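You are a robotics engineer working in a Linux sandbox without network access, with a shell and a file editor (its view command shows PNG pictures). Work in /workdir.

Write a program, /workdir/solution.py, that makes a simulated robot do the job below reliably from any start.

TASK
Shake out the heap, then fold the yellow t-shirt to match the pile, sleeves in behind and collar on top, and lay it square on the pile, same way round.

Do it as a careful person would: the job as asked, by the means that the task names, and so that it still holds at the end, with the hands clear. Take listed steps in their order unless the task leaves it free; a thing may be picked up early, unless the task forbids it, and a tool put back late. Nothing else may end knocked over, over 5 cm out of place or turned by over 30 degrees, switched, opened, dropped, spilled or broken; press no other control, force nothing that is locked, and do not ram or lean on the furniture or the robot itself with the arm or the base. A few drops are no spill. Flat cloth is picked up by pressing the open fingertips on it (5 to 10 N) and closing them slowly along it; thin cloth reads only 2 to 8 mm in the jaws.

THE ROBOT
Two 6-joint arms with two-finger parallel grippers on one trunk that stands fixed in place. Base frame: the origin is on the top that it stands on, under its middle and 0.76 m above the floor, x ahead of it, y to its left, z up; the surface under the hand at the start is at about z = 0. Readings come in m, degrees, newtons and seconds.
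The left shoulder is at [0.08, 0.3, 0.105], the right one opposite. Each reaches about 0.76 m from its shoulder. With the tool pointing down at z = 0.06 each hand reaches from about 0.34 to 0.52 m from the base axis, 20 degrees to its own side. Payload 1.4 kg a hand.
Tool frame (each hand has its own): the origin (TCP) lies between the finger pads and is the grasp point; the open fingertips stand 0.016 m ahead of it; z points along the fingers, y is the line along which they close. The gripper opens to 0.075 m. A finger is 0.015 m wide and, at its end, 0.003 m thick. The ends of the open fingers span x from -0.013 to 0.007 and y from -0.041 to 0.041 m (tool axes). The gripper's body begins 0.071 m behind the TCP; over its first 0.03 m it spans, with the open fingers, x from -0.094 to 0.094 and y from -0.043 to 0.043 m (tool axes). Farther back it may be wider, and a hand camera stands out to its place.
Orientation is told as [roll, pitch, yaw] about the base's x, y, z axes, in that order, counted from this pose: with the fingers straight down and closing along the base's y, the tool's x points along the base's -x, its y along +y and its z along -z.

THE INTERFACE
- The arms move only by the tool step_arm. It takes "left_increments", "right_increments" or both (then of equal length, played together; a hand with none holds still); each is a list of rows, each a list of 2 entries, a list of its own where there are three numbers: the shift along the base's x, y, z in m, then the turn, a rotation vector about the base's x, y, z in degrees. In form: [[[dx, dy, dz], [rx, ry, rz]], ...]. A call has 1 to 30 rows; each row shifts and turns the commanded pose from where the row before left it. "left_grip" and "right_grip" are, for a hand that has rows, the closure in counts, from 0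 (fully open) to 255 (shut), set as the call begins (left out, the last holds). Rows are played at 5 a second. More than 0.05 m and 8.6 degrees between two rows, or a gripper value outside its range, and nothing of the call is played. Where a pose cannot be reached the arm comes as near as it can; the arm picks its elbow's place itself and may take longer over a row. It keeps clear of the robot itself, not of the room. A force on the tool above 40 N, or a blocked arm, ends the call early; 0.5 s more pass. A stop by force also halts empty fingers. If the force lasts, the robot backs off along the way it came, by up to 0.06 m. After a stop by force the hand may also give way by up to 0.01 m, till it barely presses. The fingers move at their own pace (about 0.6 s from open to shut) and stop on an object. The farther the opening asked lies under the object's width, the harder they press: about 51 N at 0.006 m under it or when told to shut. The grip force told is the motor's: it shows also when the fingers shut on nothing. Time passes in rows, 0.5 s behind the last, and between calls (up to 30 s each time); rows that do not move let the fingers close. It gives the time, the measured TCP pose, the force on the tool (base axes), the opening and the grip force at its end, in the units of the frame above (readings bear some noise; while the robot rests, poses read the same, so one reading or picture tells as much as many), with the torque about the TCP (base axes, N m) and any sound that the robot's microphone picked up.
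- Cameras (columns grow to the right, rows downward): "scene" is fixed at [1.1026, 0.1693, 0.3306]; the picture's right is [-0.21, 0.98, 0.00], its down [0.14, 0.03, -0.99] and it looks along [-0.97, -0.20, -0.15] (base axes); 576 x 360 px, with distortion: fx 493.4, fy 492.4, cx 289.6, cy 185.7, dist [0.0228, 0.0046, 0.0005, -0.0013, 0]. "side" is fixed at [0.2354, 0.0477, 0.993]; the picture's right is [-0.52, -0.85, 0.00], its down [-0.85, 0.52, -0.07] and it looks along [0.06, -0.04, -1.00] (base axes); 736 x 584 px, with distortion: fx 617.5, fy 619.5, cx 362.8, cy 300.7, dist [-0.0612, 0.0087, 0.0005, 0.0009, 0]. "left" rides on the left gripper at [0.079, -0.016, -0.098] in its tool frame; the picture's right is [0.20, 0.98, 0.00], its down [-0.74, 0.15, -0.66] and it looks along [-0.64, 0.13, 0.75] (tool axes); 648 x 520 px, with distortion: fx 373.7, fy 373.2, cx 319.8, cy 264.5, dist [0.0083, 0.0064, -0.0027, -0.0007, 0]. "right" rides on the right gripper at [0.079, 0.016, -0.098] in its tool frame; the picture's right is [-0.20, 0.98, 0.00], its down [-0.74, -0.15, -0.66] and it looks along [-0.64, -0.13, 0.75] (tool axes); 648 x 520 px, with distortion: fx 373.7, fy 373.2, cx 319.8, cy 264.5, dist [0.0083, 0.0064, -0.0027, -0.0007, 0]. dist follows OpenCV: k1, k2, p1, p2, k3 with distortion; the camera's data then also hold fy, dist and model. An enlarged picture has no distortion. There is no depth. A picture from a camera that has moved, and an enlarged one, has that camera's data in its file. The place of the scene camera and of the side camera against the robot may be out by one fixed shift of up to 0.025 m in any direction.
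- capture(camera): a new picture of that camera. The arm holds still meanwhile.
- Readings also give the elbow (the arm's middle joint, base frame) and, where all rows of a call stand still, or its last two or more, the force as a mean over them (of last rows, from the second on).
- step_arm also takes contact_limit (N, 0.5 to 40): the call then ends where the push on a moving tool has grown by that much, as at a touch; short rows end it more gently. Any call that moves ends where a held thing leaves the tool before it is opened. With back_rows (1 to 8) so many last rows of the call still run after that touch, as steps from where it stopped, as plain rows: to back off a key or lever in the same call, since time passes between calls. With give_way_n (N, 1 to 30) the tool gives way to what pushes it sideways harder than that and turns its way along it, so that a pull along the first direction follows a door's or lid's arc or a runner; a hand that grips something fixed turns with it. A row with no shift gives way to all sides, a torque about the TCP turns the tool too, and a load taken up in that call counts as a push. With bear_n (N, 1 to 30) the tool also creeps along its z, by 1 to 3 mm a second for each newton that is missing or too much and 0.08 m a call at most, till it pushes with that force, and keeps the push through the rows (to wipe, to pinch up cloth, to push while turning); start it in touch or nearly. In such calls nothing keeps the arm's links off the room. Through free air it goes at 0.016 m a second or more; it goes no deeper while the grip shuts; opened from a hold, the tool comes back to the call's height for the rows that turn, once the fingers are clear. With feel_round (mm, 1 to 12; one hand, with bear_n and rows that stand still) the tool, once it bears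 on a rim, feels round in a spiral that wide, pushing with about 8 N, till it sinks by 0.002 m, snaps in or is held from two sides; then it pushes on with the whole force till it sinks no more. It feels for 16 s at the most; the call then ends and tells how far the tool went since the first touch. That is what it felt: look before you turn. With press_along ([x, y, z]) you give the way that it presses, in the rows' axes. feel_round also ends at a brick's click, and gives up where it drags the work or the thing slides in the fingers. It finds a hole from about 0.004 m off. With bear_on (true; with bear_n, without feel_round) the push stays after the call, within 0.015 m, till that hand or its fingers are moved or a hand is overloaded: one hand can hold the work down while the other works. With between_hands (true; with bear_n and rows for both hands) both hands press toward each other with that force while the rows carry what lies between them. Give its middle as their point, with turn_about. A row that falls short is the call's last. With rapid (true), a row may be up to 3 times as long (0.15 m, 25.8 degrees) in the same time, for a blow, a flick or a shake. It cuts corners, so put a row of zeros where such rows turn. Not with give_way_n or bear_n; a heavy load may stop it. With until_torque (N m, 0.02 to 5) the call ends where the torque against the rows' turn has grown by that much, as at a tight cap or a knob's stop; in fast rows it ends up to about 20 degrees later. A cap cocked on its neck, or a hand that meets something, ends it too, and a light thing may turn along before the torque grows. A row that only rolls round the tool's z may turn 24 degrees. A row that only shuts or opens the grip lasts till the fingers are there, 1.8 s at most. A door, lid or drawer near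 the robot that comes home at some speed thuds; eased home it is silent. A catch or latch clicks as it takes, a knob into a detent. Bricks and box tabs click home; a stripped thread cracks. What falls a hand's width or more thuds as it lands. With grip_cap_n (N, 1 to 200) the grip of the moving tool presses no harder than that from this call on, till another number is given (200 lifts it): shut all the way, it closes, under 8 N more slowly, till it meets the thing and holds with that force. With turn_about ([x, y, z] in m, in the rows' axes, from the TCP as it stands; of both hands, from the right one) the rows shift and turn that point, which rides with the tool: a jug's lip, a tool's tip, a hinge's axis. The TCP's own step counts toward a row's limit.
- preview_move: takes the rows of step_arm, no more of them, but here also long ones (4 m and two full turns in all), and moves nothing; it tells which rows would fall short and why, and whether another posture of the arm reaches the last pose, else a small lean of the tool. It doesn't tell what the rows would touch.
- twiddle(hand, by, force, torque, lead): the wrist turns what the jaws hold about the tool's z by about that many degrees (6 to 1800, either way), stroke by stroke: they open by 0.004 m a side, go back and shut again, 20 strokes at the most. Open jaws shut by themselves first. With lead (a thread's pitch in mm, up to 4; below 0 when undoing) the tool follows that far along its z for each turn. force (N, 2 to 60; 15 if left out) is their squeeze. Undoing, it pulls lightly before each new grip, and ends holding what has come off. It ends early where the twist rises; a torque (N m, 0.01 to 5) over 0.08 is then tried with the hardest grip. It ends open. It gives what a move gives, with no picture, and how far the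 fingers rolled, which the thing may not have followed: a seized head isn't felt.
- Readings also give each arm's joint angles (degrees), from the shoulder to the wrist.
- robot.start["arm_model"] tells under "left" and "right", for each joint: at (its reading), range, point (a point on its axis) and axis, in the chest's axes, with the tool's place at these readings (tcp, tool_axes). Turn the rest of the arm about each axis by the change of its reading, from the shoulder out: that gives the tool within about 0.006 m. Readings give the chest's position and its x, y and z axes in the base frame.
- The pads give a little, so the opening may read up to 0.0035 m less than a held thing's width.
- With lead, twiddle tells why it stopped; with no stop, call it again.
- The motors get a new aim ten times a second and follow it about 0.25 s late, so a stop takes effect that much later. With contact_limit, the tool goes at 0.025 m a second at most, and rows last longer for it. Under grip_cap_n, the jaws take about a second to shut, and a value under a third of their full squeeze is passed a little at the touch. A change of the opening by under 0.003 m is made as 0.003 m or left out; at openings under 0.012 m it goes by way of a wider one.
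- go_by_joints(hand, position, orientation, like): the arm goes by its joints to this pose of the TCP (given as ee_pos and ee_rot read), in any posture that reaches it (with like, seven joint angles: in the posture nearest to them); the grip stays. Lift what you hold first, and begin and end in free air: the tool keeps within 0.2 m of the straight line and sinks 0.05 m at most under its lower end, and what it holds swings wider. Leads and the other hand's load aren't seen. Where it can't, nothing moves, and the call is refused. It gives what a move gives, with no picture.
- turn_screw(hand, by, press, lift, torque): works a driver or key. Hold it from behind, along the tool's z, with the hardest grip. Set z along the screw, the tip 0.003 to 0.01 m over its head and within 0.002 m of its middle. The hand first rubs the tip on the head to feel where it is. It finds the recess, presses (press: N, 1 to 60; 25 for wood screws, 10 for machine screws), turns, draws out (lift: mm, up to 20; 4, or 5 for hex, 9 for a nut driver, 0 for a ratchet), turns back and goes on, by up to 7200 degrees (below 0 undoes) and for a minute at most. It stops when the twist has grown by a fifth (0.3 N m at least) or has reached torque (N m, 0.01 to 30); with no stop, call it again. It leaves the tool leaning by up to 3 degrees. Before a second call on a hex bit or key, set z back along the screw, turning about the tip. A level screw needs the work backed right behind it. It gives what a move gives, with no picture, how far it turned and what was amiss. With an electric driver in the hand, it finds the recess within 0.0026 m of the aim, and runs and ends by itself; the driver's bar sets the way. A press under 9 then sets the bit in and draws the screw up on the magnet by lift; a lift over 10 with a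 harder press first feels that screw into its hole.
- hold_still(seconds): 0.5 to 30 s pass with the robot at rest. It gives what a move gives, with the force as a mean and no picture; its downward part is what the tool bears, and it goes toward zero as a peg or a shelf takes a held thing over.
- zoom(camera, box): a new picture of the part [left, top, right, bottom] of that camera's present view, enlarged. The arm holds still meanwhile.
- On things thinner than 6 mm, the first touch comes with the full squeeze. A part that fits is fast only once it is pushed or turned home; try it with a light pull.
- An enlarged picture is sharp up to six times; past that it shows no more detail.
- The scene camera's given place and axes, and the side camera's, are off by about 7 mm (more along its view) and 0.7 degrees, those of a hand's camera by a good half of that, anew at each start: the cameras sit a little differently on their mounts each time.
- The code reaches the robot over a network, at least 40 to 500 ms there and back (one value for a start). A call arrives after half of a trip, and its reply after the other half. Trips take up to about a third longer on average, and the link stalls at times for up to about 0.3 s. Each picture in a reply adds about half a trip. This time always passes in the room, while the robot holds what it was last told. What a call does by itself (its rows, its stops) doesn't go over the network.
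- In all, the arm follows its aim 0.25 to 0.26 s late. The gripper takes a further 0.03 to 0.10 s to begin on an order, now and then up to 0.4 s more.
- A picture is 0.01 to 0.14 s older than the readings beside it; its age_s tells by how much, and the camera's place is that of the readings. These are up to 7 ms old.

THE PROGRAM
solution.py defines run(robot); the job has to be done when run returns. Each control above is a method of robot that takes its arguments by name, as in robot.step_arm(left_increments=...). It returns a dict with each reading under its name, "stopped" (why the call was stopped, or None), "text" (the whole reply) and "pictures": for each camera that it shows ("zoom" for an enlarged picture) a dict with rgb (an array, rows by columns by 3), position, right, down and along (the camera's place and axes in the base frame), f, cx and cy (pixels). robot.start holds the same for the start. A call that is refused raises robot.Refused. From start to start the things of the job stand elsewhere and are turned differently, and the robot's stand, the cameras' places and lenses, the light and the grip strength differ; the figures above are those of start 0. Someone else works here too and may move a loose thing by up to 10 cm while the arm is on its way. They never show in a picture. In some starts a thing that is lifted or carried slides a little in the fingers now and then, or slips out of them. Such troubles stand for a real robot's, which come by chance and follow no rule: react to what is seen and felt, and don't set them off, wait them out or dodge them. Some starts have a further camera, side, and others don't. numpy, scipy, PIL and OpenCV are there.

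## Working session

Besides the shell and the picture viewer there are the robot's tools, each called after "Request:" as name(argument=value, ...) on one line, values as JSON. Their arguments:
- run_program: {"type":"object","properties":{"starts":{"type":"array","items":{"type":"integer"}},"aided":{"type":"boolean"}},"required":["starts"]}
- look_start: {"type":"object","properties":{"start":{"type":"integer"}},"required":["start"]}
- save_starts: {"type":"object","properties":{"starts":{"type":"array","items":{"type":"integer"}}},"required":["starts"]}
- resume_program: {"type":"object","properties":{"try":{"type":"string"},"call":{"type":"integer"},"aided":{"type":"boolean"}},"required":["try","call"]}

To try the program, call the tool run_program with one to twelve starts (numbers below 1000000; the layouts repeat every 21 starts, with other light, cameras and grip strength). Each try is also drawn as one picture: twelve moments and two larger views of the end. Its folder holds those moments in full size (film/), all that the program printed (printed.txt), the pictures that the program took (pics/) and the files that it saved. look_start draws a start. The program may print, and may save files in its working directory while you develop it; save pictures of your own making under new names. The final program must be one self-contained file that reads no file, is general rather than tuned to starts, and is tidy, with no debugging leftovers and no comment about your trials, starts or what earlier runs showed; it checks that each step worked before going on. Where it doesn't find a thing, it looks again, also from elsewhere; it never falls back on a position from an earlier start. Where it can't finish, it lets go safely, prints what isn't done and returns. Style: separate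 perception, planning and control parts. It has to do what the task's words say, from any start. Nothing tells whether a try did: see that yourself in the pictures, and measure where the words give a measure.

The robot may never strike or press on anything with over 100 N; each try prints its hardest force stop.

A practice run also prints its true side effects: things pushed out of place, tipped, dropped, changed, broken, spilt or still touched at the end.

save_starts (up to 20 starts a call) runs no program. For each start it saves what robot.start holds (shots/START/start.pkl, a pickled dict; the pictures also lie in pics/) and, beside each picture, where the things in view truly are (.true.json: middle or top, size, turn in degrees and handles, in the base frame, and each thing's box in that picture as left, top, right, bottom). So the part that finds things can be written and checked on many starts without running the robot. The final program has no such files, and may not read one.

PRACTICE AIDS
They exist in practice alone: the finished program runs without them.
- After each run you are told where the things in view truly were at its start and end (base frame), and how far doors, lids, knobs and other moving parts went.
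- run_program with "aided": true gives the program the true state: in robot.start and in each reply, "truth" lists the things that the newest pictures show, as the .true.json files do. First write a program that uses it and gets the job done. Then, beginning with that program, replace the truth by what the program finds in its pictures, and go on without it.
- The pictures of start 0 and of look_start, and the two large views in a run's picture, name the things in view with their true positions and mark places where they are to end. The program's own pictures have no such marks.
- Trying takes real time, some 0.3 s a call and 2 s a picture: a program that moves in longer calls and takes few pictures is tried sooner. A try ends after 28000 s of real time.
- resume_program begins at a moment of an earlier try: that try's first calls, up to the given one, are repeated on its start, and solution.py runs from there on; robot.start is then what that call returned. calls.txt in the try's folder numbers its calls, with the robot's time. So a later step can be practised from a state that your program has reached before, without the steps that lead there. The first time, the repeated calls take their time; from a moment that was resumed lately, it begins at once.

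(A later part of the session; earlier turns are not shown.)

```bash
cd /workdir/dev; sed -n 520,630p src/b_perception.py
```

```text
    for _ in range(3):
        crease = extent(scene.points, Frame(frame.origin, frame.angle - 90), 1, -lanes)
        slope, offset = line_through(lanes, crease)
        crooked = np.percentile(np.abs(crease - offset - slope * lanes), 90)
        frame = Frame(frame.world((offset - FOLDED_LENGTH, 0)), frame.angle - math.degrees(math.atan(slope)))
        flanks = vec(*(extent(scene.points, frame, side, [FOLDED_LENGTH - 0.018])[0] for side in (1, -1)))
        frame = Frame(frame.world((0, (flanks[0] - flanks[1]) / 2)), frame.angle)
    u, t = frame.local(scene.points).T
    length = FOLDED_LENGTH - np.percentile(u[np.abs(t) < 0.09], 0.3)
    shade = shade_of(scene.light, scene.shirt)
    asides = np.arange(-0.03, 0.031, 0.002)
    necklines = [max(neckline_strength(shade, Frame(frame.world((u, aside)), frame.angle), (0,)) for u in (-0.02, 0, 0.02))
                 for aside in asides]
    aside = asides[np.argmax(ndimage.gaussian_filter1d(necklines, 1.5))] * (max(necklines) > FRONT_SHOWS)
    return Halved(Frame(frame.world(((FOLDED_LENGTH - length) / 2, aside)), frame.angle), length,
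                  flanks.mean() + vec(-aside, aside), crooked, max(necklines))


def untidiness(package):
    """How far a folded shirt is from being like those of the pile: over 1 if it is too far."""
    return max(abs(package.length - FOLDED_LENGTH) / 0.021, abs(package.width - FOLDED_WIDTH) / 0.025,
               package.stray / 0.015, package.misfit / 0.008)


def off_square(scene, package, pile):
    """How far the folded shirt's edges and its direction are from those of the pile: over 1 if too far."""
    edges = np.percentile(pile.local(scene.border), (2, 98), axis=0)
    wished = [(0, -FOLDED_WIDTH / 2), (FOLDED_LENGTH, FOLDED_WIDTH / 2)]
    return max(np.abs(edges - wished).max() / 0.021, abs(wrap(package.frame.angle - pile.angle)) / 10)


def folded_mask(frame):
    mask = np.zeros(MAP_SHAPE, np.uint8)
    cv2.fillPoly(mask, [np.round(cell_of(frame.world(FOLDED_OUTLINE))[:, ::-1]).astype(np.int32)], 1)
    return mask > 0


def pile_stands(scene, frame):
    """Whether what shows of the pile's top, and of the table round it, still suits this frame."""
    labels = scene.merged(PILE_TOP - 0.004)[0]
    depth = depth_in(folded_mask(frame)) * CELL
    amiss = (labels == PILE_BLUE) & (depth < -0.012) | (labels == TABLE) & (depth > 0.008)
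    return opened(amiss, 1).sum() * CELL ** 2 < 0.0005


def offset_seen(scene, view, place, sag):
    """How far a close view shows the cloth near a place from where the scene has it, and the misfit left."""
    half, search, band = 60, 25, 0.008
    labels = view.laid(view.labels, scene.z + sag)
    near = np.clip(depth_in(closed(labels == SHIRT, 2)) * CELL, -band, band)
    spread = 0.03 + 0.5 * max(sample(scene.depth, place[None])[0], 0)
    weight = (~grown(labels == UNSEEN, 4) * np.where(np.abs(near) < band, 1, 0.1)
              * np.exp(-0.5 * (norm(MAP_PLACES - place) / spread) ** 2))
    row, column = np.round(cell_of(place)).astype(int)

    def window(grid, size):
        return cv2.getRectSubPix(grid.astype(np.float32), (2 * size + 1,) * 2, (float(column), float(row)))

    weight = window(weight, half)
    cost = cv2.matchTemplate(window(np.clip(scene.depth, -band, band), half + search), window(near, half),
                             cv2.TM_SQDIFF, mask=np.sqrt(weight)) / (weight.sum() + 1e-6)
    offsets = (search - np.moveaxis(np.indices(cost.shape), 0, -1)) * CELL
    best = np.unravel_index((cost + 4e-6 * np.log1p((norm(offsets) / 0.012) ** 2)).argmin(), cost.shape)
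    return offsets[best], math.sqrt(max(cost[best], 0))


class Room:
    """What is known of the table: where its top ends and where the pile and other things stand."""

    def __init__(self):
        self.labels = np.zeros(MAP_SHAPE, np.uint8)
        self.edge = self.pile = None

    def learn(self, scene):
        fresh = scene.labels != UNSEEN
        if scene.shirt is not None:
            fresh &= ~grown(scene.shirt, 4)
        self.labels[fresh] = scene.labels[fresh]
        self._measure()

    def learn_pile(self, frame):
        self.labels[folded_mask(frame)] = PILE_BLUE
        self._measure()

    def _measure(self):
        beyond = opened(closed((self.labels == OTHER) | (self.labels == SHIRT), 2), 10)
        self.edge = -depth_in(beyond) * CELL
        self.pile = -depth_in(opened(closed(self.labels >= PILE_BLUE, 3), 5)) * CELL

    def pile_place(self):
        return MAP_PLACES[self.pile < 0].mean(0) if (self.pile < 0).any() else None

    def free(self, places):
        """Whether the fingers can be set on the table at these places."""
        return (sample(self.edge, places) > 0.015) & (sample(self.pile, places) > PILE_BERTH)

    def ground(self, place):
        """The height of what cloth lies on at a place."""
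        return PILE_TOP * (sample(self.pile, place[None])[0] < -0.01)

    def cramped(self, places):
        """How badly the pile or the table's edge is in the way of fingers at these places."""
        return ((np.maximum(PILE_BERTH + 0.015 - sample(self.pile, places), 0) / 0.01) ** 2
                + (np.clip(0.03 - sample(self.edge, places), 0, 0.1) / 0.015) ** 2)

    def hazard(self, places):
        """How bad it is for cloth to lie at these places."""
        return (np.clip((0.015 - sample(self.edge, places)) / 0.03, 0, 4)
                + 1.5 * np.clip((0.015 - sample(self.pile, places)) / 0.03, 0, 2))
```

```bash
cd /workdir/dev; sed -n 1,290p src/c_planning.py
```

```text
# ======================================================================================
# Planning
# ======================================================================================
# A waypoint is (x, y, z, heading, tilt, roll) of the fingertips. A leg is one hand's waypoints from
# its grip to where it lets go; a path is a leg in small steps, with two more before it and after it.

# One pinch with one or both hands and what follows it. aloft: what is done at the paths' top;
# rides: the paths belong to the cloth, and go along if it is found a little off; z: where its edges end;
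# thick: the least that the fingers should then hold.
Move = namedtuple("Move", "paths opening aloft rides z thick", defaults=[0])
GO_ON, REST, SHAKE = range(3)

GRIP, RELEASE = 2, -3                       # where a path takes the cloth and where it lets go
HOVER, ARM_GAP, FEASIBLE = 0.05, 0.03, 9
LAY_X, BOTH_REACH = 0.15, 0.64
SHOULDER_RUN, COLLAR_RUN = 0.08, 0.012
TUCK_LIFT, TUCK_ONWARD, TUCK_STRETCH, TUCK_HEM = 0.17, 0.025, 0.025, 0.044
CREASE, CREASE_HALF, SPLAY = 0.235, 0.045, 30
BITE, BITE_INSET, BITE_SCOOP, BITE_LEAN = 0.06, 0.02, 12, 20
HANG = 0.205
TWO_LAYERS = 0.003
TURNS = (90, -90)
LAY_TURN, LAY_STRETCH, HEM_U = 0.215, 0.005, 0.012
WAIST, WAIST_HALF = 0.224, 0.112
HALVING = ((-0.02, 0.24, 5), (-0.005, 0.205, 10), (0.07, 0.16, 15), (0.15, 0.08, 20), (0.195, 0.035, 25), (0.212, 0.014, 25))
FLANK_U, FLANK_HALF, FLANK_LINE, FLANK_END, FLANK_BITE = 0.118, 0.062, 0.081, 0.07, 0.06
WRAPPING = ((0.0, 0.335, 30), (0.06, 0.28, 30), (0.14, 0.2, 30), (0.14, 0.15, 30), (0.115, 0.105, 30), (0.05, 0.052, 35), (0, 0.028, 35))
LANDING = ((-0.03, HANG + 0.03, 5), (-0.015, HANG - 0.005, 10), (0.06, HANG - 0.045, 15), (0.14, 0.085, 25), (0.185, 0.04, 25),
           (0.202, 0.022, 25))

# How two hands take an edge of the open shirt. inset: from the given places, toward each other;
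# margin: how far within the edge the outer fingertip stands; turn: the heading against the way into
# the cloth; slack: how much nearer the hands then come.
Hold = namedtuple("Hold", "inset opening margin turn slack")
BY_TOP, BY_SHOULDERS = Hold(0, 0.04, 0.01, 0, 0.01), Hold(0, 0.036, 0.01, 0, -0.006)
BY_HEM, BY_COLLAR = Hold(0.018, 0.044, -0.008, 80, -0.004), Hold(0, 0.026, 0.006, 0, -0.004)

COLLAR_FIRST = BODY_FILLING[::3] * (1, 1.2)   # the room that the open shirt needs, from its near edge
HEM_FIRST = (SHIRT_LENGTH, 0) - COLLAR_FIRST


def way(xy, z, heading, tilt=0.0, roll=0.0):
    return vec(xy[0], xy[1], z, heading, tilt, roll)


def waypoint_of(xy, z, turn, heading):
    """The waypoint of a tool that is turned so from straight down, with its heading counted near this one."""
    yaw, pitch, roll = Rotation.from_matrix(turn).as_euler("ZYX", degrees=True)
    return way(xy, z, heading + wrap(yaw - heading), -pitch, roll)


def pointing(xy, z, toward, lean, heading):
    """The waypoint of a tool with this heading that is then leant toward a direction."""
    return waypoint_of(xy, z, about(2, toward) @ about(1, -lean) @ about(2, heading - toward), heading)


def pose_of(waypoint):
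    return Pose(waypoint[:3], attitude(*waypoint[3:]))


def raised(waypoint, by):
    return waypoint + vec(0, 0, by, 0, 0, 0)


def backed(hand, waypoint, up):
    """The waypoint raised, and moved away from the arm's foot if it is close to it."""
    out = max(up - HOVER, 0) * np.clip((0.26 - norm(waypoint[:2] - BASE[hand])) / 0.1, 0, 1)
    return waypoint + way(out * unit(bearing(hand, waypoint)), up, 0)


def heading_for(hand, place, heading):
    """The same heading, counted so that the wrist reaches it without passing its stop."""
    return bearing(hand, place) + wrap(heading - bearing(hand, place))


def level_grip(hand, place, heading, slack, z=0.0, wished_tilt=0.0):
    """The waypoint that sets both fingertips on a place with about this heading, and its cost."""
    turn, tilt = np.meshgrid(np.arange(-slack, slack + 1, 5), np.arange(-40, 41, 2))
    heading = heading_for(hand, place, heading) + turn
    rot = attitude(heading, tilt)
    cost = (np.abs(tilt - wished_tilt) + 1.2 * np.abs(turn) + 0.1 * np.abs(heading - bearing(hand, place))
            + 25 * sum(strain(hand, at(place, z + up), rot) for up in (0, 0.03)))
    best = np.unravel_index(cost.argmin(), cost.shape)
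    return way(place, z, heading[best], tilt[best]), cost[best]


def paced(legs, step):
    """The hands' legs, filled in so that no step is longer than this or turns by much."""
    legs = np.array(list(legs.values()))
    paths = [legs[:, 0]]
    for start, end in zip(legs.swapaxes(0, 1), legs.swapaxes(0, 1)[1:]):
        count = math.ceil(max(norm((end - start)[:, :3]).max() / step, norm((end - start)[:, 3:]).max() / 8, 0.1))
        paths += list(np.linspace(start, end, count + 1)[1:])
    return np.stack(paths, 1)


def trouble(hands, paths, room):
    """For each moment of the hands' paths, how badly the arms are strained, or in each other's or the pile's way."""
    total, arms = 0, []
    for hand, path in zip(hands, paths):
        tip, rot = path[..., :3], attitude(*np.moveaxis(path[..., 3:], -1, 0))
        arms.append(balls(hand, tip, rot))
        stretched = np.interp(tip[..., 2], (0.02, 0.08), (44, 28)) - joints_for(hand, tip, rot)[0][..., 2]
        gripper, radii = arms[-1][..., -len(ARM_BALLS[-1]):, :], BALL_RADII[-len(ARM_BALLS[-1]):]
        on_pile = np.minimum(0.015 - sample(room.pile, gripper[..., :2]), PILE_TOP - gripper[..., 2]) + radii
        total = (total + strain(hand, tip, rot) ** 2 + np.maximum(stretched / 2, 0) ** 2
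                 + (np.maximum(200 * on_pile, 0) ** 2).sum(-1))
    if len(arms) == 2:
        gaps = norm(arms[0][..., None, :] - arms[1][..., None, :, :]) - BALL_RADII[:, None] - BALL_RADII
        total = total + (np.maximum(300 * (ARM_GAP - gaps), 0) ** 2
                         + np.maximum(60 * (2 * ARM_GAP - gaps), 0) ** 2).sum((-1, -2))
    return total


def suited(legs, step, room, slack=8):
    """Paths along the legs, with the tools turned and leant as little as keeps them out of trouble, and
    what that costs. The fingertips stay level at the grip, and turn there by about the slack at most."""
    wished = np.array([[backed(hand, path[0], 0.13), backed(hand, path[0], HOVER), *path,
                        backed(hand, path[-1], 0.04), backed(hand, path[-1], 0.11)]
                       for hand, path in zip(legs, paced(legs, step))])
    hands, count = wished.shape[:2]
    weights = np.tile((0.03, 0.02, 0.02), (count, 1))
    weights[GRIP] = 1.5 / slack, 0.03, 2
    probes = np.vstack([np.zeros(3 * hands), 0.05 * np.eye(3 * hands)]).reshape(-1, hands, 1, 3).swapaxes(0, 1)

    def changed(turns):
        return np.concatenate([np.zeros_like(turns), turns], -1)

    def cost(x):
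        turns = x.reshape(hands, count, 3)
        troubles = trouble(legs, wished[:, None] + changed(turns[:, None] + probes), room)
        slope = (troubles[1:] - troubles[0]).reshape(hands, 3, count).swapaxes(1, 2) / 0.05
        bend = np.diff(turns, axis=1)
        return (troubles[0].sum() + ((weights * turns) ** 2).sum() + 0.02 * (bend ** 2).sum(),
                (slope + 2 * weights ** 2 * turns - 0.04 * np.diff(bend, axis=1, prepend=0, append=0)).ravel())

    size = hands * count * 3
    best = optimize.minimize(cost, np.zeros(size), jac=True, method="L-BFGS-B", bounds=[(-80, 80)] * size,
                             options={"maxiter": 80, "ftol": 1e-4})
    paths = wished + changed(best.x.reshape(hands, count, 3))
    return dict(zip(legs, paths)), best.fun / count + math.sqrt(trouble(legs, paths, room).max())


def best_paths(options, step, room, slack=8):
    """The paths for the best of some (cost, legs), or None if the arms can follow none of them."""
    best = (math.inf, None)
    for cost, legs in sorted(options, key=lambda option: option[0]):
        if cost + 2.5 < best[0]:
            paths, effort = suited(legs, step, room, slack)
            if effort < FEASIBLE and cost + effort < best[0]:
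                best = (cost + effort, paths)
    return best[1]


def standing_by(hand, path):
    """A pose in which an idle hand keeps clear of the other arm on its path."""
    other = balls(OTHER_HAND[hand], path[:, :3], attitude(*path[:, 3:].T))
    poses = [links(hand, LOOK_JOINTS[hand] + (SIDE[hand] * out, 0, -up, 0, 0, 0))[-1] for out, up in ((0, 0), (10, 35))]
    return max(poses, key=lambda pose: min(clearance(balls(hand, *pose), other).min(), 0.08))


def viewpoint(hand, target):
    """A pose from which the hand's camera looks as steeply as it can at a point, between the fingers."""
    heading, spin, slant = (g.ravel() for g in np.meshgrid(np.arange(0, 360, 10), np.arange(-180, 180, 15),
                                                           np.arange(0, 51, 5)))
    rots = about(2, heading) @ about(1, -slant) @ about(2, spin) @ attitude(0, -CAMERA_SLANT)
    sight = rots @ about(1, -CAMERA_SLANT) @ vec(0, 0, 1)
    tips = target - 0.43 * sight - rots @ CAMERA
    q = joints_for(hand, tips, rots)[0]
    cost = (slant + 25 * strain(hand, tips, rots, 0.2) + 0.05 * np.abs(q - LOOK_JOINTS[hand]).sum(1)
            + 1000 * np.maximum(0.22 - tips[:, 2], 0))
    return Pose(tips[cost.argmin()], rots[cost.argmin()]), cost.min()


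def awkward(hand, places, nearest):
    """How badly a hand gets at places on the table: too near its foot or the post, or too far."""
    reach = norm(places - BASE[hand])
    return ((np.maximum(nearest - reach, 0) / 0.02) ** 2 + (np.maximum(reach - 0.56, 0) / 0.06) ** 2
            + (np.maximum(0.18 - norm(places - POST), 0) / 0.02) ** 2)


def roomiest(room, footprint, wished, handled, nearest=0.2):
    """The frame near the wished one in which a footprint lies best on the free table, with the
    places that the hands must get at (hand, u, t) clear of the pile and well in reach."""
    best = (math.inf, wished)
    shifts = np.stack(np.meshgrid(np.arange(-0.06, 0.061, 0.01), np.arange(-0.16, 0.161, 0.01)), -1).reshape(-1, 2)
    for turn in range(-30, 31, 3):
        frame = Frame(wished.origin, wished.angle + turn)
        cost = 10 * room.hazard(frame.world(footprint) + shifts[:, None]).mean(1)
        cost += (turn / 45) ** 2 + ((shifts / (0.08, 0.2)) ** 2).sum(1)
        for hand, *place in handled:
            places = frame.world(place) + shifts
            cost += awkward(hand, places, nearest) + room.cramped(places)
        if cost.min() < best[0]:
            best = (cost.min(), Frame(frame.origin + shifts[cost.argmin()], frame.angle))
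    return best[1]


def bite(scene, place, heading, opening, room=None, margin=0.01):
    """The place nearest to this one where both open fingertips stand on the cloth by the margin, and
    on the room's free table if that is given."""
    places = place + (np.moveaxis(np.indices((61, 61)), 0, -1).reshape(-1, 2) - 30) * CELL
    depth = np.minimum(*(sample(scene.depth, places + side * opening / 2 * unit(heading + 90)) for side in (1, -1)))
    cost = norm(places - place) + 5 * np.maximum(margin - depth, 0)
    return places[(cost + (~room.free(places) if room else 0)).argmin()]


def plan_draw(scene, room, favoured):
    """Lifts the shirt by a corner and draws it out across the table, which bares its shoulders."""
    strip = filling([(0, -0.06), (0.1, -0.08), (0.47, -0.08), (0.47, 0.09), (0.1, 0.09), (0, 0.03)], 0.02)
    lay = roomiest(room, strip, Frame((0.32, -0.235), 90), [("right", 0, 0), ("right", 0.1, 0.06), ("left", 0.37, 0.06)])
    middle, top, near, end = lay.world([(0.3, 0), (0.46, 0), (0.05, 0), (0, 0)])
    options = []
    for corner in corners_of(scene):
        along, across = sorted(corner.edges, key=lambda e: abs(wrap(e - angle_of(scene.centre - corner.place))))
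        place = corner.place + 0.015 * unit(along) + 0.022 * unit(across)
        if not (room.ground(place) or room.free(place[None])[0]):
            continue
        for hand, turn in (("right", 0), ("left", 180)):
            grip, cost = level_grip(hand, place, along + turn, 40, room.ground(place))
            heading = heading_for(hand, end, lay.angle + turn)
            leg = [grip, raised(grip, 0.025), way((place + middle) / 2, 0.3, (grip[3] + heading) / 2)]
            leg += [pointing(xy, highest(hand, xy, z), bearing(hand, xy), 84, heading) for xy, z in ((middle, 0.55), (top, 0.5))]
            leg += [way(near, 0.07, heading), way(end, 0.015, heading)]
            merit = corner.merit + (place - scene.centre) @ favoured - cost / 150 - 0.2 * (hand == "left")
            options.append((-10 * merit, {hand: leg}))
    paths = best_paths(options, 0.049, room, 20)
    return paths and Move(paths, 0.04, GO_ON, False, CLOTH_Z)


def shoulder_edges(scene, collar, run=SHOULDER_RUN):
    """A place on each shoulder's edge, so far from the collar: left and right, looking into the cloth."""
    return np.array([border_place(scene, collar.frame.world((0, side * 0.05)), side * collar.frame.axes[1], run)
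                     for side in (1, -1)])


def flank_edges(scene, collar):
    """For each side of a shirt that lies at full length, its shoulder's end and its hem's corner."""
    border = collar.frame.local(scene.border)
    return [scene.border[[norm(border - (0.05, side * 0.16)).argmin(), (border @ (1, side)).argmax()]] for side in (1, -1)]


def end_edges(scene, room):
    """Places near the two ends of the shirt's near edge, where its sleeves lie once it is drawn out."""
    border = scene.border[room.free(scene.border)]
    return [border_place(scene, border[(border @ (-0.7, side)).argmax()], vec(-0.5, -side), 0.035) for side in (1, -1)]


def edge_grips(scene, room, edges, hold, least):
    """The two hands' grips at places of the shirt's edge, the left hand's and the right one's, and half
    the distance at which they then hold it. None if they cannot get at them or that is under the least."""
    across = angle_of(edges[0] - edges[1]) - 90
    grips = {}
    for hand, edge in zip(HANDS, edges):
        edge = edge + hold.inset * unit(across - SIDE[hand] * 90)
        heading = level_grip(hand, edge, across - SIDE[hand] * hold.turn, 60)[0][3]
        grips[hand] = level_grip(hand, bite(scene, edge, heading, hold.opening, room, hold.margin), heading, 10)[0]
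    half = (norm(grips["left"][:2] - grips["right"][:2]) - hold.slack) / 2
    if half < least or abs(wrap(across)) > 125 or not room.free([grip[:2] for grip in grips.values()]).all():
        return None
    return grips, half


def below_collar(half):
    """How far below the collar's tips hands hold the top edge, at this distance from its middle."""
    return 0.014 + np.interp(half, *np.array(TOP_EDGE + SLEEVE[1:3]).T[::-1])


def station(lay, half, choose, radius):
    """Where along a frame the least, the mean or the most of the hands' reaches, as chosen, is the radius."""
    return min(np.arange(0.1, 0.65, 0.005), key=lambda u: abs(
        choose([norm(lay.world((u, SIDE[hand] * half)) - BASE[hand]) for hand in HANDS]) - radius))


def plan_shake(scene, room, edges, hold):
    """Lifts the shirt by two places of its top edge or its hem, shakes it out and draws it onto the
    table toward the robot. None if the hands cannot get at the places."""
    found = edge_grips(scene, room, edges, hold, 0.098)
    if found is None:
        return None
    grips, half = found
    if hold == BY_HEM:
        depth, footprint, later, last_leans = 0.012, HEM_FIRST, (0.4, 0.085), (15, 15)
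    else:
        depth, footprint, later, last_leans = below_collar(half), COLLAR_FIRST, (0.42, 0.13), (6, -15)
    handled = [(hand, u, SIDE[hand] * t) for hand in HANDS for u, t in ((depth, half), later)]
    lay = roomiest(room, footprint, Frame((LAY_X, 0), 0), handled)
    hanging = SHIRT_LENGTH - depth + 0.025
```

```bash
cd /workdir/dev; sed -n 290,530p src/c_planning.py
```

```text
    hanging = SHIRT_LENGTH - depth + 0.025
    aloft = station(lay, half, min, 0.37)
    far = station(lay, half, max, SHOULDER[0] + math.sqrt((FULL_REACH - 0.015) ** 2 - (hanging - SHOULDER[1]) ** 2))
    stations = ((aloft - 0.03, 0.25, 35), (aloft, 0.5, 84), (far, hanging, 84), (depth + 0.13, 0.13, last_leans[0]),
                (depth + 0.025, 0.065, last_leans[1]), (depth, 0.014, last_leans[1]))
    legs = {hand: [grip, raised(grip, 0.025)]
            + [pointing(lay.world((u, SIDE[hand] * half)), z, lay.angle, lean, lay.angle - SIDE[hand] * hold.turn)
               for u, z, lean in stations] for hand, grip in grips.items()}
    paths = best_paths([(0, legs)], 0.047, room, 20)
    return paths and Move(paths, hold.opening, SHAKE, False, CLOTH_Z)


def plan_smooth(scene, room, edges, hold):
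    """Lifts the shirt by two places of its top edge, shakes it out and draws it onto the table away
    from the robot, hem first. None if the hands cannot get at the places."""
    found = edge_grips(scene, room, edges, hold, 0.05)
    if found is None:
        return None
    grips, half = found
    end = SHIRT_LENGTH - below_collar(half)
    handled = [(hand, u, SIDE[hand] * half) for hand in HANDS for u in (0.01, end)]
    lay = roomiest(room, HEM_FIRST, Frame((LAY_X + 0.02, 0), 0), handled, 0.248)
    aloft = station(lay, half, np.mean, 0.38)
    stations = ((aloft + 0.04, 0.22, 25), (aloft, 0.49, 25), (0.01, end + 0.035, 25), (0.02, end - 0.045, 25),
                (end - 0.11, 0.125, 25), (end - 0.02, 0.055, 20), (end, 0.028, 20))
    legs = {hand: [grip, raised(grip, 0.025)]
            + [reaching(hand, lay.world((u, SIDE[hand] * half)), z, lay.angle, lean * lay.axes[0])
               for u, z, lean in stations] for hand, grip in grips.items()}
    paths = best_paths([(0, legs)], 0.04, room, 20)
    return paths and Move(paths, hold.opening, SHAKE, False, CLOTH_Z)


def plan_tuck(scene, room, laid, sides):
    """Takes the shirt on the line of one side's fold, lifts it till that side hangs, and lays it down
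    again with the side behind the body. Gives the move and where the collar will be, or None."""
    frame, heading = laid.frame, wrap(2 * laid.frame.angle) / 2
    ends = vec(0.045, laid.length - TUCK_HEM)
    lines = strip_half(ends) - 0.006

    def cost(side, onward):
        later = ([(u, -side * t) for u, t in zip(ends, lines)] if len(sides) > 1 else []) + [(CREASE, 0.075), (CREASE, -0.075)]
        now = frame.world(np.c_[ends, side * lines])
        return (3 * room.cramped(now).sum() + room.cramped(now + side * onward * frame.axes[1]).sum()
                + room.cramped(frame.world(later + vec(0, side * onward))).sum() + (onward / 0.04) ** 2)

    for side, onward in sorted(itertools.product(sides, (TUCK_ONWARD, 0.045, 0.07)), key=lambda choice: cost(*choice))[:3]:
        places = [bite(scene, frame.world((u, side * line)), heading, 0.034) for u, line in zip(ends, lines)]
        if not room.free(places).all():
            continue
        options, outward = [], side * frame.axes[1]
        for hands in (HANDS, HANDS[::-1]):
            legs = {}
            for hand, place, end in zip(hands, places, (-1, 1)):
                grip, taut = level_grip(hand, place, heading, 15)[0], place + end * TUCK_STRETCH / 2 * frame.axes[0]
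                legs[hand] = [grip, raised(grip, 0.025)] + [
                    pointing(taut + t * outward, z, angle_of(-outward), lean, heading)
                    for t, z, lean in ((-0.125, TUCK_LIFT, 10), (-0.1, 0.68 * TUCK_LIFT, 20),
                                       (onward - 0.045, 0.05, 20), (onward, 0.014, 20))]
            options.append((0, legs))
        paths = best_paths(options, 0.03, room)
        if paths:
            return Move(paths, 0.034, GO_ON, True, STRIP_Z), frame.origin + onward * outward
    return None


def reaching(hand, place, z, heading, lean):
    """The waypoint of a tool with this heading that leans as wished (a vector on the table, in
    degrees), and besides away from the arm's foot by as much as the arm needs to get there."""
    leans = lean + np.arange(0, 130, 4)[:, None] * unit(bearing(hand, place))
    toward, amount = np.degrees(np.arctan2(leans[:, 1], leans[:, 0])), np.minimum(norm(leans), 84)
    q = joints_for(hand, at(place, z), about(2, toward) @ about(1, -amount) @ attitude(heading - toward))[0]
    best = (np.minimum(q[:, 2], 42) + np.minimum(80 - np.abs(q[:, 3]), 0) - 0.01 * np.arange(len(leans))).argmax()
    return pointing(place, z, toward[best], amount[best], heading)


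def between(start, end):
    """Frames from one to another, both included, that turn by little from each to the next."""
    twist = wrap(end.angle - start.angle)
    return [Frame(start.origin + share * (end.origin - start.origin), start.angle + share * twist)
            for share in np.linspace(0, 1, 2 + int(abs(twist) / 30))]


def within_reach(places, z):
    """The hands' places at a height, shifted together so that neither is too near its arm's foot or too far."""
    nearest = np.interp(z, (0.1, 0.38), (0.15, 0.225))
    farthest = SHOULDER[0] + math.sqrt((FULL_REACH + 0.015) ** 2 - (z - SHOULDER[1]) ** 2)
    shift = np.zeros(2)
    for hand in 3 * HANDS:
        reach = norm(places[hand] + shift - BASE[hand])
        shift += (np.clip(reach, nearest, farthest) - reach) * unit(bearing(hand, places[hand] + shift))
    return {hand: place + shift * min(1, 0.06 / (norm(shift) + 1e-9)) for hand, place in places.items()}


def plan_pair(scene, room, source, half, scoop, stations):
    """Paths that take the cloth at two places abreast of a frame, so far from its middle line, and bring
    that frame through stations: (frame, height, the fingers' lean toward its back). The fingers lean
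    that way by the scoop as they close. None if the arms cannot."""
    ground, splay = PILE_TOP * (scene.z > PILE_TOP), SPLAY * (0.13 - half) / 0.085
    if not (ground or room.free(source.world([(0, half), (0, -half)])).all()):
        return None

    def leg(hand, side, turn):
        def places(frame):
            return {hand: frame.world((0, side * half)), OTHER_HAND[hand]: frame.world((0, -side * half))}

        heading = heading_for(hand, places(source)[hand], source.angle + turn)
        onward = [reaching(hand, (within_reach(places(frame), z) if z > 0.12 else places(frame))[hand], z,
                           heading + wrap(frame.angle - source.angle), vec(-lean, -side * splay) @ frame.axes)
                  for frame, z, lean in stations]
        grip = level_grip(hand, places(source)[hand], heading, 15, ground, np.clip(onward[0][4], -30, 30))[0]
        grip[5] = -scoop * source.axes[0] @ unit(heading + 90)
        return np.array([grip, raised(grip, 0.025)] + onward)

    options = []
    for side in (1, -1):
        for legs in itertools.product(*([leg(hand, side * SIDE[hand], turn) for turn in TURNS] for hand in HANDS)):
            options.append((np.sqrt(trouble(HANDS, np.array(legs), room)).mean(), dict(zip(HANDS, legs))))
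    options.sort(key=lambda option: option[0])
    return best_paths([(0, legs) for rough, legs in options[:3] if rough < min(options[0][0] + 30, 60)], 0.035, room, 12)


def plan_fold(scene, room, shirt, goal, floor):
    """Takes a strip or a folded shirt at two places of its crease, lifts it till both halves hang, and
    draws it down, ends first, so that it comes to lie at the goal. floor is the height it is laid on."""
    if isinstance(shirt, Laid):
        source, scoop = shirt.frame.ahead(CREASE), 0
    else:
        source, scoop = shirt.frame.ahead((shirt.length + FOLDED_LENGTH) / 2 - BITE_INSET), BITE_SCOOP
    ground = PILE_TOP * (scene.z > PILE_TOP)
    stations = [(source.ahead(-0.05), ground + 0.11, 0)]
    stations += [(frame, max(floor, ground) + LANDING[0][1], 5) for frame in between(source.ahead(-0.1), goal.ahead(LANDING[0][0]))]
    stations += [(goal.ahead(u), floor + z, lean) for u, z, lean in LANDING[1:]]
    paths = plan_pair(scene, room, source, CREASE_HALF, scoop, stations)
    return paths and Move(paths, BITE, REST, True, floor + FOLDED_Z)


def plan_halve(scene, room, laid, goal):
    """Takes the open shirt at two places across its middle, lifts it till both halves hang, and draws it
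    down onto the table, ends first, so that it lies at the goal with its lower half behind."""
    source = laid.frame.ahead(WAIST)
    stations = [(source.ahead(-0.05), 0.11, 0)]
    stations += [(frame, HALVING[0][1], 5) for frame in between(source.ahead(-0.15), goal.ahead(HALVING[0][0]))]
    stations += [(goal.ahead(u), z, lean) for u, z, lean in HALVING[1:]]
    paths = plan_pair(scene, room, source, WAIST_HALF, 0, stations)
    return paths and Move(paths, 0.034, REST, True, STRIP_Z)


def plan_double(scene, room, edges, goal):
    """Lifts the open shirt by its shoulders, shakes it out, lays its lower half down, hem first, and its
    upper half back over that, so that it lies at the goal."""
    found = edge_grips(scene, room, edges, BY_SHOULDERS, 0.098)
    if found is None:
        return None
    grips, half = found
    held = below_collar(half)
    hang = SHIRT_LENGTH - held + LAY_STRETCH
    turned = 1 if abs(wrap(goal.angle - angle_of(edges[0] - edges[1]) + 90)) < 90 else -1
    heading = wrap(goal.angle + 90 - 90 * turned)
    stations = ((0.07, 0.22), (0.1, 0.48), (HEM_U - 0.01, hang + 0.025), (HEM_U + 0.07, hang - 0.05),
                (LAY_TURN, hang + HEM_U + 0.02 - LAY_TURN), (LAY_TURN, FOLDED_LENGTH - held - 0.01), (0.12, 0.09),
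                (held + 0.012, 0.045), (held, 0.026))
    legs = {hand: [grip, raised(grip, 0.025)]
            + [reaching(hand, goal.world((u, turned * SIDE[hand] * half)), z, heading, 20 * unit(heading))
               for u, z in stations] for hand, grip in grips.items()}
    paths = best_paths([(0, legs)], 0.04, room, 20)
    return paths and Move(paths, BY_SHOULDERS.opening, SHAKE, False, STRIP_Z)


def flank(frame, side, t):
    """The frame on a halved shirt's side fold, so far from its middle line, that looks outward."""
    return Frame(frame.world((FLANK_U, side * t)), frame.angle + side * 90)


def plan_wrap(scene, room, halved, pile):
    """Takes the halved shirt on the line of one side's fold and lifts it till it hangs. Lays the other
    side on the pile, the body back over that, and the held side behind the body as it comes down."""
    for side in sorted((1, -1), key=lambda side: norm(flank(pile, side, 0.1).origin)):
        source, goal = flank(halved.frame, side, FLANK_LINE), flank(pile, side, FLANK_END)
        stations = [(source.ahead(-0.05), 0.11, 0), (source.ahead(-0.12), 0.25, 10)]
        stations += [(frame, PILE_TOP + WRAPPING[0][1], WRAPPING[0][2])
                     for frame in between(source.ahead(-0.14), goal.ahead(-WRAPPING[0][0]))]
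        stations += [(goal.ahead(-d), PILE_TOP + z, lean) for d, z, lean in WRAPPING[1:]]
        paths = plan_pair(scene, room, source, FLANK_HALF, 0, stations)
        if paths:
            return Move(paths, FLANK_BITE, REST, True, PILE_TOP + FOLDED_Z, TWO_LAYERS)
    return None


def halving_place(room, laid, pile, turn):
    """A frame for the halved shirt on the table, turned from the open one's toward the pile's by so much at most."""
    angle = 180 - turn if abs(wrap(laid.frame.angle)) > 90 else turn
    footprint = filling(mirrored([(0, 0.1), (0.05, 0.2), (FOLDED_LENGTH, 0.17)]), 0.02)
    handled = [(hand, FLANK_U + end * FLANK_HALF, side * FLANK_LINE) for hand in HANDS for side in (1, -1) for end in (1, -1)]
    return roomiest(room, footprint, Frame((0.36, 0), angle).ahead(-0.12), handled)


def hinged(hand, frame, z, turn, tilt, lean):
    """The waypoint of a tool that holds a crease across a frame, and its cost. It is tilted along the
    crease and leant about it, toward the collar, as nearly as wished as the arm allows."""
    heading = heading_for(hand, frame.origin, frame.angle + turn)
    tilts, leans = np.meshgrid(np.arange(-40, 81, 2), lean + np.arange(-30, 41, 3))
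    rots = about(2, frame.angle) @ about(1, leans) @ attitude(turn, tilts)
    elbow = joints_for(hand, at(frame.origin, z), rots)[0][..., 2]
    cost = (np.abs(tilts - tilt) + 0.7 * np.abs(leans - lean) + 25 * strain(hand, at(frame.origin, z), rots)
            + 3 * np.maximum(42 - elbow, 0))
    best = np.unravel_index(cost.argmin(), cost.shape)
    return waypoint_of(frame.origin, z, rots[best] @ DOWN, heading), cost[best], tilts[best]


def plan_lift(scene, room, package, goal, floor):
    """Takes the folded shirt by the middle of its crease and draws it down, collar first, so that its
    frame comes to the goal. floor is the height of what it is laid on."""
    held = (package.length + FOLDED_LENGTH) / 2 - BITE_INSET
    source, target = package.frame.ahead(held), goal.ahead(held)
    ground, hang = PILE_TOP * (scene.z > PILE_TOP), package.length - BITE_INSET
    run = hang - 0.04
    stations = [(source.ahead(-0.03), ground + 0.09, 10)]
    stations += [(frame, max(floor, ground) + hang + 0.025, 15)
                 for frame in between(source.ahead(-0.12), target.ahead(-run))]
    stations += [(target.ahead(u), floor + z, lean) for u, z, lean in (
        (-0.9 * run, hang - 0.025, BITE_LEAN), (-0.4 * run, 0.5 * hang, BITE_LEAN), (-0.012, 0.045, BITE_LEAN), (0, 0.02, BITE_LEAN))]
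    options = []
    for hand, turn in itertools.product(HANDS, (90, -90)):
        tilt = np.clip(hinged(hand, *stations[-1][:2], turn, 0, BITE_LEAN)[2], -40, 40)
        leg, costs, _ = zip(*(hinged(hand, frame, z, turn, tilt, lean)
                              for frame, z, lean in [(source, ground, BITE_SCOOP)] + stations))
        options.append((max(costs) / 20 + costs[0] / 10, {hand: [leg[0], raised(leg[0], 0.025), *leg[1:]]}))
    paths = best_paths(options, 0.03, room, 2)
    return paths and Move(paths, BITE, REST, True, floor + FOLDED_Z)


def halfway(room, pile, turn=90):
    """A frame for the folded shirt on the table, in which either hand gets at either side. From lying
    with its collar ahead, it is turned the way that the pile is, by so much at most."""
    angle = 180 + np.clip(wrap(pile.angle - 180), -turn, turn)
    footprint = filling([(-0.04, -0.1), (FOLDED_LENGTH, -0.1), (FOLDED_LENGTH, 0.1), (-0.04, 0.1)], 0.02)
    handled = [(hand, u, side * CREASE_HALF) for hand in HANDS for side in (1, -1) for u in (0.1, FOLDED_LENGTH)]
    return roomiest(room, footprint, Frame((0.33, 0), angle).ahead(-0.12), handled)
```

```bash
cd /workdir/dev; cat src/d_control.py
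```

```text
# ======================================================================================
# Control
# ======================================================================================

STILL = [[0, 0, 0], [0, 0, 0]]
LIGHT, FIRM, PINCH_DEPTH, EMPTY = 6, 8, 0.008, 0.0008
STROKE = (0.03, 0, -0.07)


class Unfinished(Exception):
    """The job cannot be carried on."""


class Arms:
    """Moves the two arms and keeps their latest readings."""

    def __init__(self, robot):
        self.robot, self.reading = robot, robot.start

    def pose(self, hand):
        rot = Rotation.from_euler("xyz", self.reading[hand + "_ee_rot"], degrees=True).as_matrix() @ DOWN
        return Pose(np.array(self.reading[hand + "_ee_pos"]) + rot @ TIP, rot)

    def time(self):
        return self.reading["time_s"]

    def opening(self, hand):
        return self.reading[hand + "_grip_width"]

    def holding(self, hands, thick=0):
        return all(self.opening(hand) > max(thick, EMPTY) for hand in hands)

    def step(self, rows, opening=None, **options):
        """Plays rows for one hand or both; False if something stopped them."""
        if opening is not None:
            options.update({hand + "_grip": round(255 * (1 - opening / 0.075)) for hand in rows})
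        for first in range(0, len(next(iter(rows.values()))), 30):
            self.reading = self.robot.step_arm(**{hand + "_increments": rows[hand][first:first + 30]
                                                  for hand in rows}, **options)
            if self.reading["stopped"]:
                return False
        return True

    def play(self, paths, opening=None, rapid=False, pause=0):
        """Goes through poses, one row for each unless the step to it is too long for that."""
        longest, widest = (0.11, 22) if rapid else (0.049, 8.4)
        rows = {hand: [STILL] * pause for hand in paths}
        here = {hand: self.pose(hand) for hand in paths}
        for poses in zip(*paths.values()):
            steps = {}
            for hand, pose in zip(paths, poses):
                steps[hand] = (pose.tip - pose.rot @ TIP - here[hand].tip + here[hand].rot @ TIP,
                               Rotation.from_matrix(pose.rot @ here[hand].rot.T).as_rotvec(degrees=True))
                here[hand] = pose
            count = max(1, *(math.ceil(max(norm(d) / longest, norm(w) / widest)) for d, w in steps.values()))
            for hand, (d, w) in steps.items():
                rows[hand] += [[(d / count).tolist(), (w / count).tolist()]] * count
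        return self.step(rows, opening, **({"rapid": True} if rapid else {}))

    def travel(self, goals, opening=None):
        """Goes briskly through free air to each hand's poses in turn, with the joints turning evenly."""
        paths = {hand: [] for hand in goals}
        here = {hand: self.pose(hand) for hand in goals}
        for poses in zip(*goals.values()):
            ends = {hand: (joints_for(hand, *here[hand])[0], joints_for(hand, *pose)[0])
                    for hand, pose in zip(goals, poses)}
            count = max(math.ceil(max(np.abs(b - a).max() / 15, norm(pose.tip - here[hand].tip) / 0.07))
                        for (hand, (a, b)), pose in zip(ends.items(), poses))
            for (hand, (a, b)), pose in zip(ends.items(), poses):
                lowest = min(here[hand].tip[2], pose.tip[2], 0.13)
                for q in np.linspace(a, b, count + 1)[1:-1]:
                    tip, rot = links(hand, q)[-1]
                    paths[hand].append(leant(hand, at(tip, max(tip[2], lowest)), rot))
                paths[hand].append(pose)
                here[hand] = pose
        return self.play(paths, opening, rapid=True)

    def park(self):
        """Raises both hands, shut, to where their cameras look down on the table."""
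        goals = {hand: [links(hand, LOOK_JOINTS[hand])[-1]] for hand in HANDS}
        for _ in range(2):
            away = {hand: poses for hand, poses in goals.items()
                    if norm(self.pose(hand).tip - poses[0].tip) > 0.03 or self.opening(hand) > 0.005}
            if away:
                self.travel(away, 0.0)

    def arrived(self, poses, within):
        return all(norm(self.pose(hand).tip - pose.tip) < within for hand, pose in poses.items())

    def hover(self, paths, opening):
        """Brings the open fingers over the paths' grips; False if they do not get there."""
        goals = {hand: [leant(hand, *pose_of(w)) for w in path[:GRIP]] for hand, path in paths.items()}
        over = {hand: poses[-1] for hand, poses in goals.items()}
        for hand in set(HANDS) - set(paths):
            goals[hand] = [standing_by(hand, paths[OTHER_HAND[hand]])] * GRIP
        self.travel(goals, opening)
        if not self.arrived(over, 0.03):
            self.play({hand: [pose] for hand, pose in over.items()})
        return self.arrived(over, 0.03)

    def pinch(self, grips, force):
        """Presses the fingertips on the cloth and closes them along it."""
        near = {hand: pose_of(raised(grip, 0.014)) for hand, grip in grips.items()}
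        for _ in range(2):
            self.play({hand: [pose] for hand, pose in near.items()})
            if all(norm((self.pose(hand).tip - pose.tip)[:2]) < 0.005 for hand, pose in near.items()):
                break
        for _ in range(6):
            before = {hand: self.pose(hand).tip[2] for hand in grips}
            self.step({hand: [STILL] * 4 for hand in grips}, bear_n=force, press_along=[0, 0, -1])
            if all(before[hand] - self.pose(hand).tip[2] < 0.005 for hand in grips):
                break
        self.step({hand: [[[0, 0, -PINCH_DEPTH], [0, 0, 0]]] + [STILL] * 3 for hand in grips}, 0.0)

    def carry(self, paths):
        """Carries the cloth through waypoints for as long as either hand has it; False if a hand
        loses it or does not arrive."""
        paths = {hand: [leant(hand, *pose_of(w)) for w in path] for hand, path in paths.items()}
        for _ in range(3):
            self.play(paths)
            if self.arrived({hand: path[-1] for hand, path in paths.items()}, 0.02):
                return self.holding(paths)
            if not any(self.holding([hand]) for hand in paths):
                break
            gaps = sum(norm([pose.tip for pose in path] - self.pose(hand).tip) for hand, path in paths.items())
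            paths = {hand: path[gaps.argmin():] for hand, path in paths.items()}
        return False

    def shake(self, hands):
        stroke = vec(*STROKE)
        rows = [[stroke.tolist(), [0, 0, 0]], STILL, [(-stroke).tolist(), [0, 0, 0]], STILL] * 2
        return self.step({hand: rows for hand in hands}, rapid=True) and self.holding(hands)

    def release(self, ways, bite):
        """Opens the fingers a little and draws them out of the cloth. Each hand's waypoints tell the
        way, as from the first of them."""
        paths = {}
        for hand, out in ways.items():
            start = self.pose(hand)
            paths[hand] = [start] * 3 + [leant(hand, start.tip + w[:3] - out[0, :3], attitude(*w[3:])) for w in out[1:]]
        self.play(paths, max(0.026, 0.7 * bite))
        for _ in range(2):
            if not self.arrived({hand: path[-1] for hand, path in paths.items()}, 0.04):
                self.play({hand: path[3:] for hand, path in paths.items()})


class Eyes:
    """Takes the pictures and keeps what they have taught about the room and the fixed camera."""

    def __init__(self, robot, arms):
        self.robot, self.arms = robot, arms
        self.fixed = ["side"] if "side" in robot.start["pictures"] else []
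        self.shift = np.zeros(2)
        self.shirt_place = vec(0.3, 0)
        self.room = Room()

    def view(self, camera):
        picture = self.robot.capture(camera=camera)["pictures"][camera]
        bodies = []
        for hand in HANDS:
            bodies += finger_bodies(self.arms.pose(hand), self.arms.opening(hand))
            if hand != camera:
                bodies += arm_bodies(hand, self.arms.pose(hand))
        return View(camera, picture, bodies, self.shift if camera == "side" else (0, 0))

    def look(self, z=CLOTH_Z, survey=False):
        """The table as it is now, with the hands out of the way, for cloth at this height."""
        self.arms.park()
        views = [self.view(camera) for camera in self.fixed]
        scene = Scene(views, self.shirt_place, z)
        if survey or not scene.whole():
            views = views + [self.view(hand) for hand in HANDS]
            if not survey:
                align(views, self.shirt_place, z)
            wider = Scene(views, self.shirt_place, z)
            if z < PILE_TOP:
                self.room.learn(wider)
            scene = scene if scene.whole() else wider
        if scene.shirt is None:
            raise Unfinished("the yellow t-shirt is not to be seen")
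        if z > PILE_TOP and not self.room.ground(scene.centre):
            return self.look(z - PILE_TOP)
        if z < PILE_TOP:
            self.room.learn(scene)
        self.shirt_place = scene.centre
        return scene

    def find_pile(self, scene):
        """The frame of the pile's top shirt, from a hand's camera over it if the scene does not show it well."""
        pile = find_pile(scene) if len(scene.views) == len(self.fixed) else None
        for attempt in range(3):
            if pile is not None and pile.sure and pile.seen > 0.7 and pile.misfit < 0.005:
                self.room.learn_pile(pile.frame)
                return pile.frame
            target = self.room.pile_place() if pile is None else pile.frame.world(FOLDED_MIDDLE)
            if target is None:
                target = Frame((0.1, 0), (40, -40, 0)[attempt]).world((0.45, 0))
            poses = {hand: viewpoint(hand, at(target, PILE_TOP)) for hand in HANDS}
            hand = min(HANDS, key=lambda hand: poses[hand][1])
            self.arms.park()
            self.arms.travel({hand: [poses[hand][0]]}, 0.075)
            views = [self.view(hand)]
            self.arms.step({hand: [STILL] * 3}, 0.0)
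            pile = find_pile(Scene(views + [self.view(hand)], self.shirt_place))
        raise Unfinished("the pile is not to be seen")

    def offsets(self, scene, places):
        """Where each hovering hand's camera finds the cloth, from where the scene has it. A hand is left
        out if the cloth there does not look as it did."""
        offsets = {}
        for hand, place in places.items():
            sag = np.interp(norm(place - BASE[hand]), (0.4, 0.6), (0.002, 0.009))
            offset, misfit = offset_seen(scene, self.view(hand), place, sag)
            if misfit < 0.007 and norm(offset) < 0.048:
                offsets[hand] = offset
        if len(offsets) == len(places) and scene.views[0].name == "side":
            self.shift = self.shift + 0.4 * np.clip(np.mean(list(offsets.values()), 0), -0.02, 0.02)
        return offsets
```

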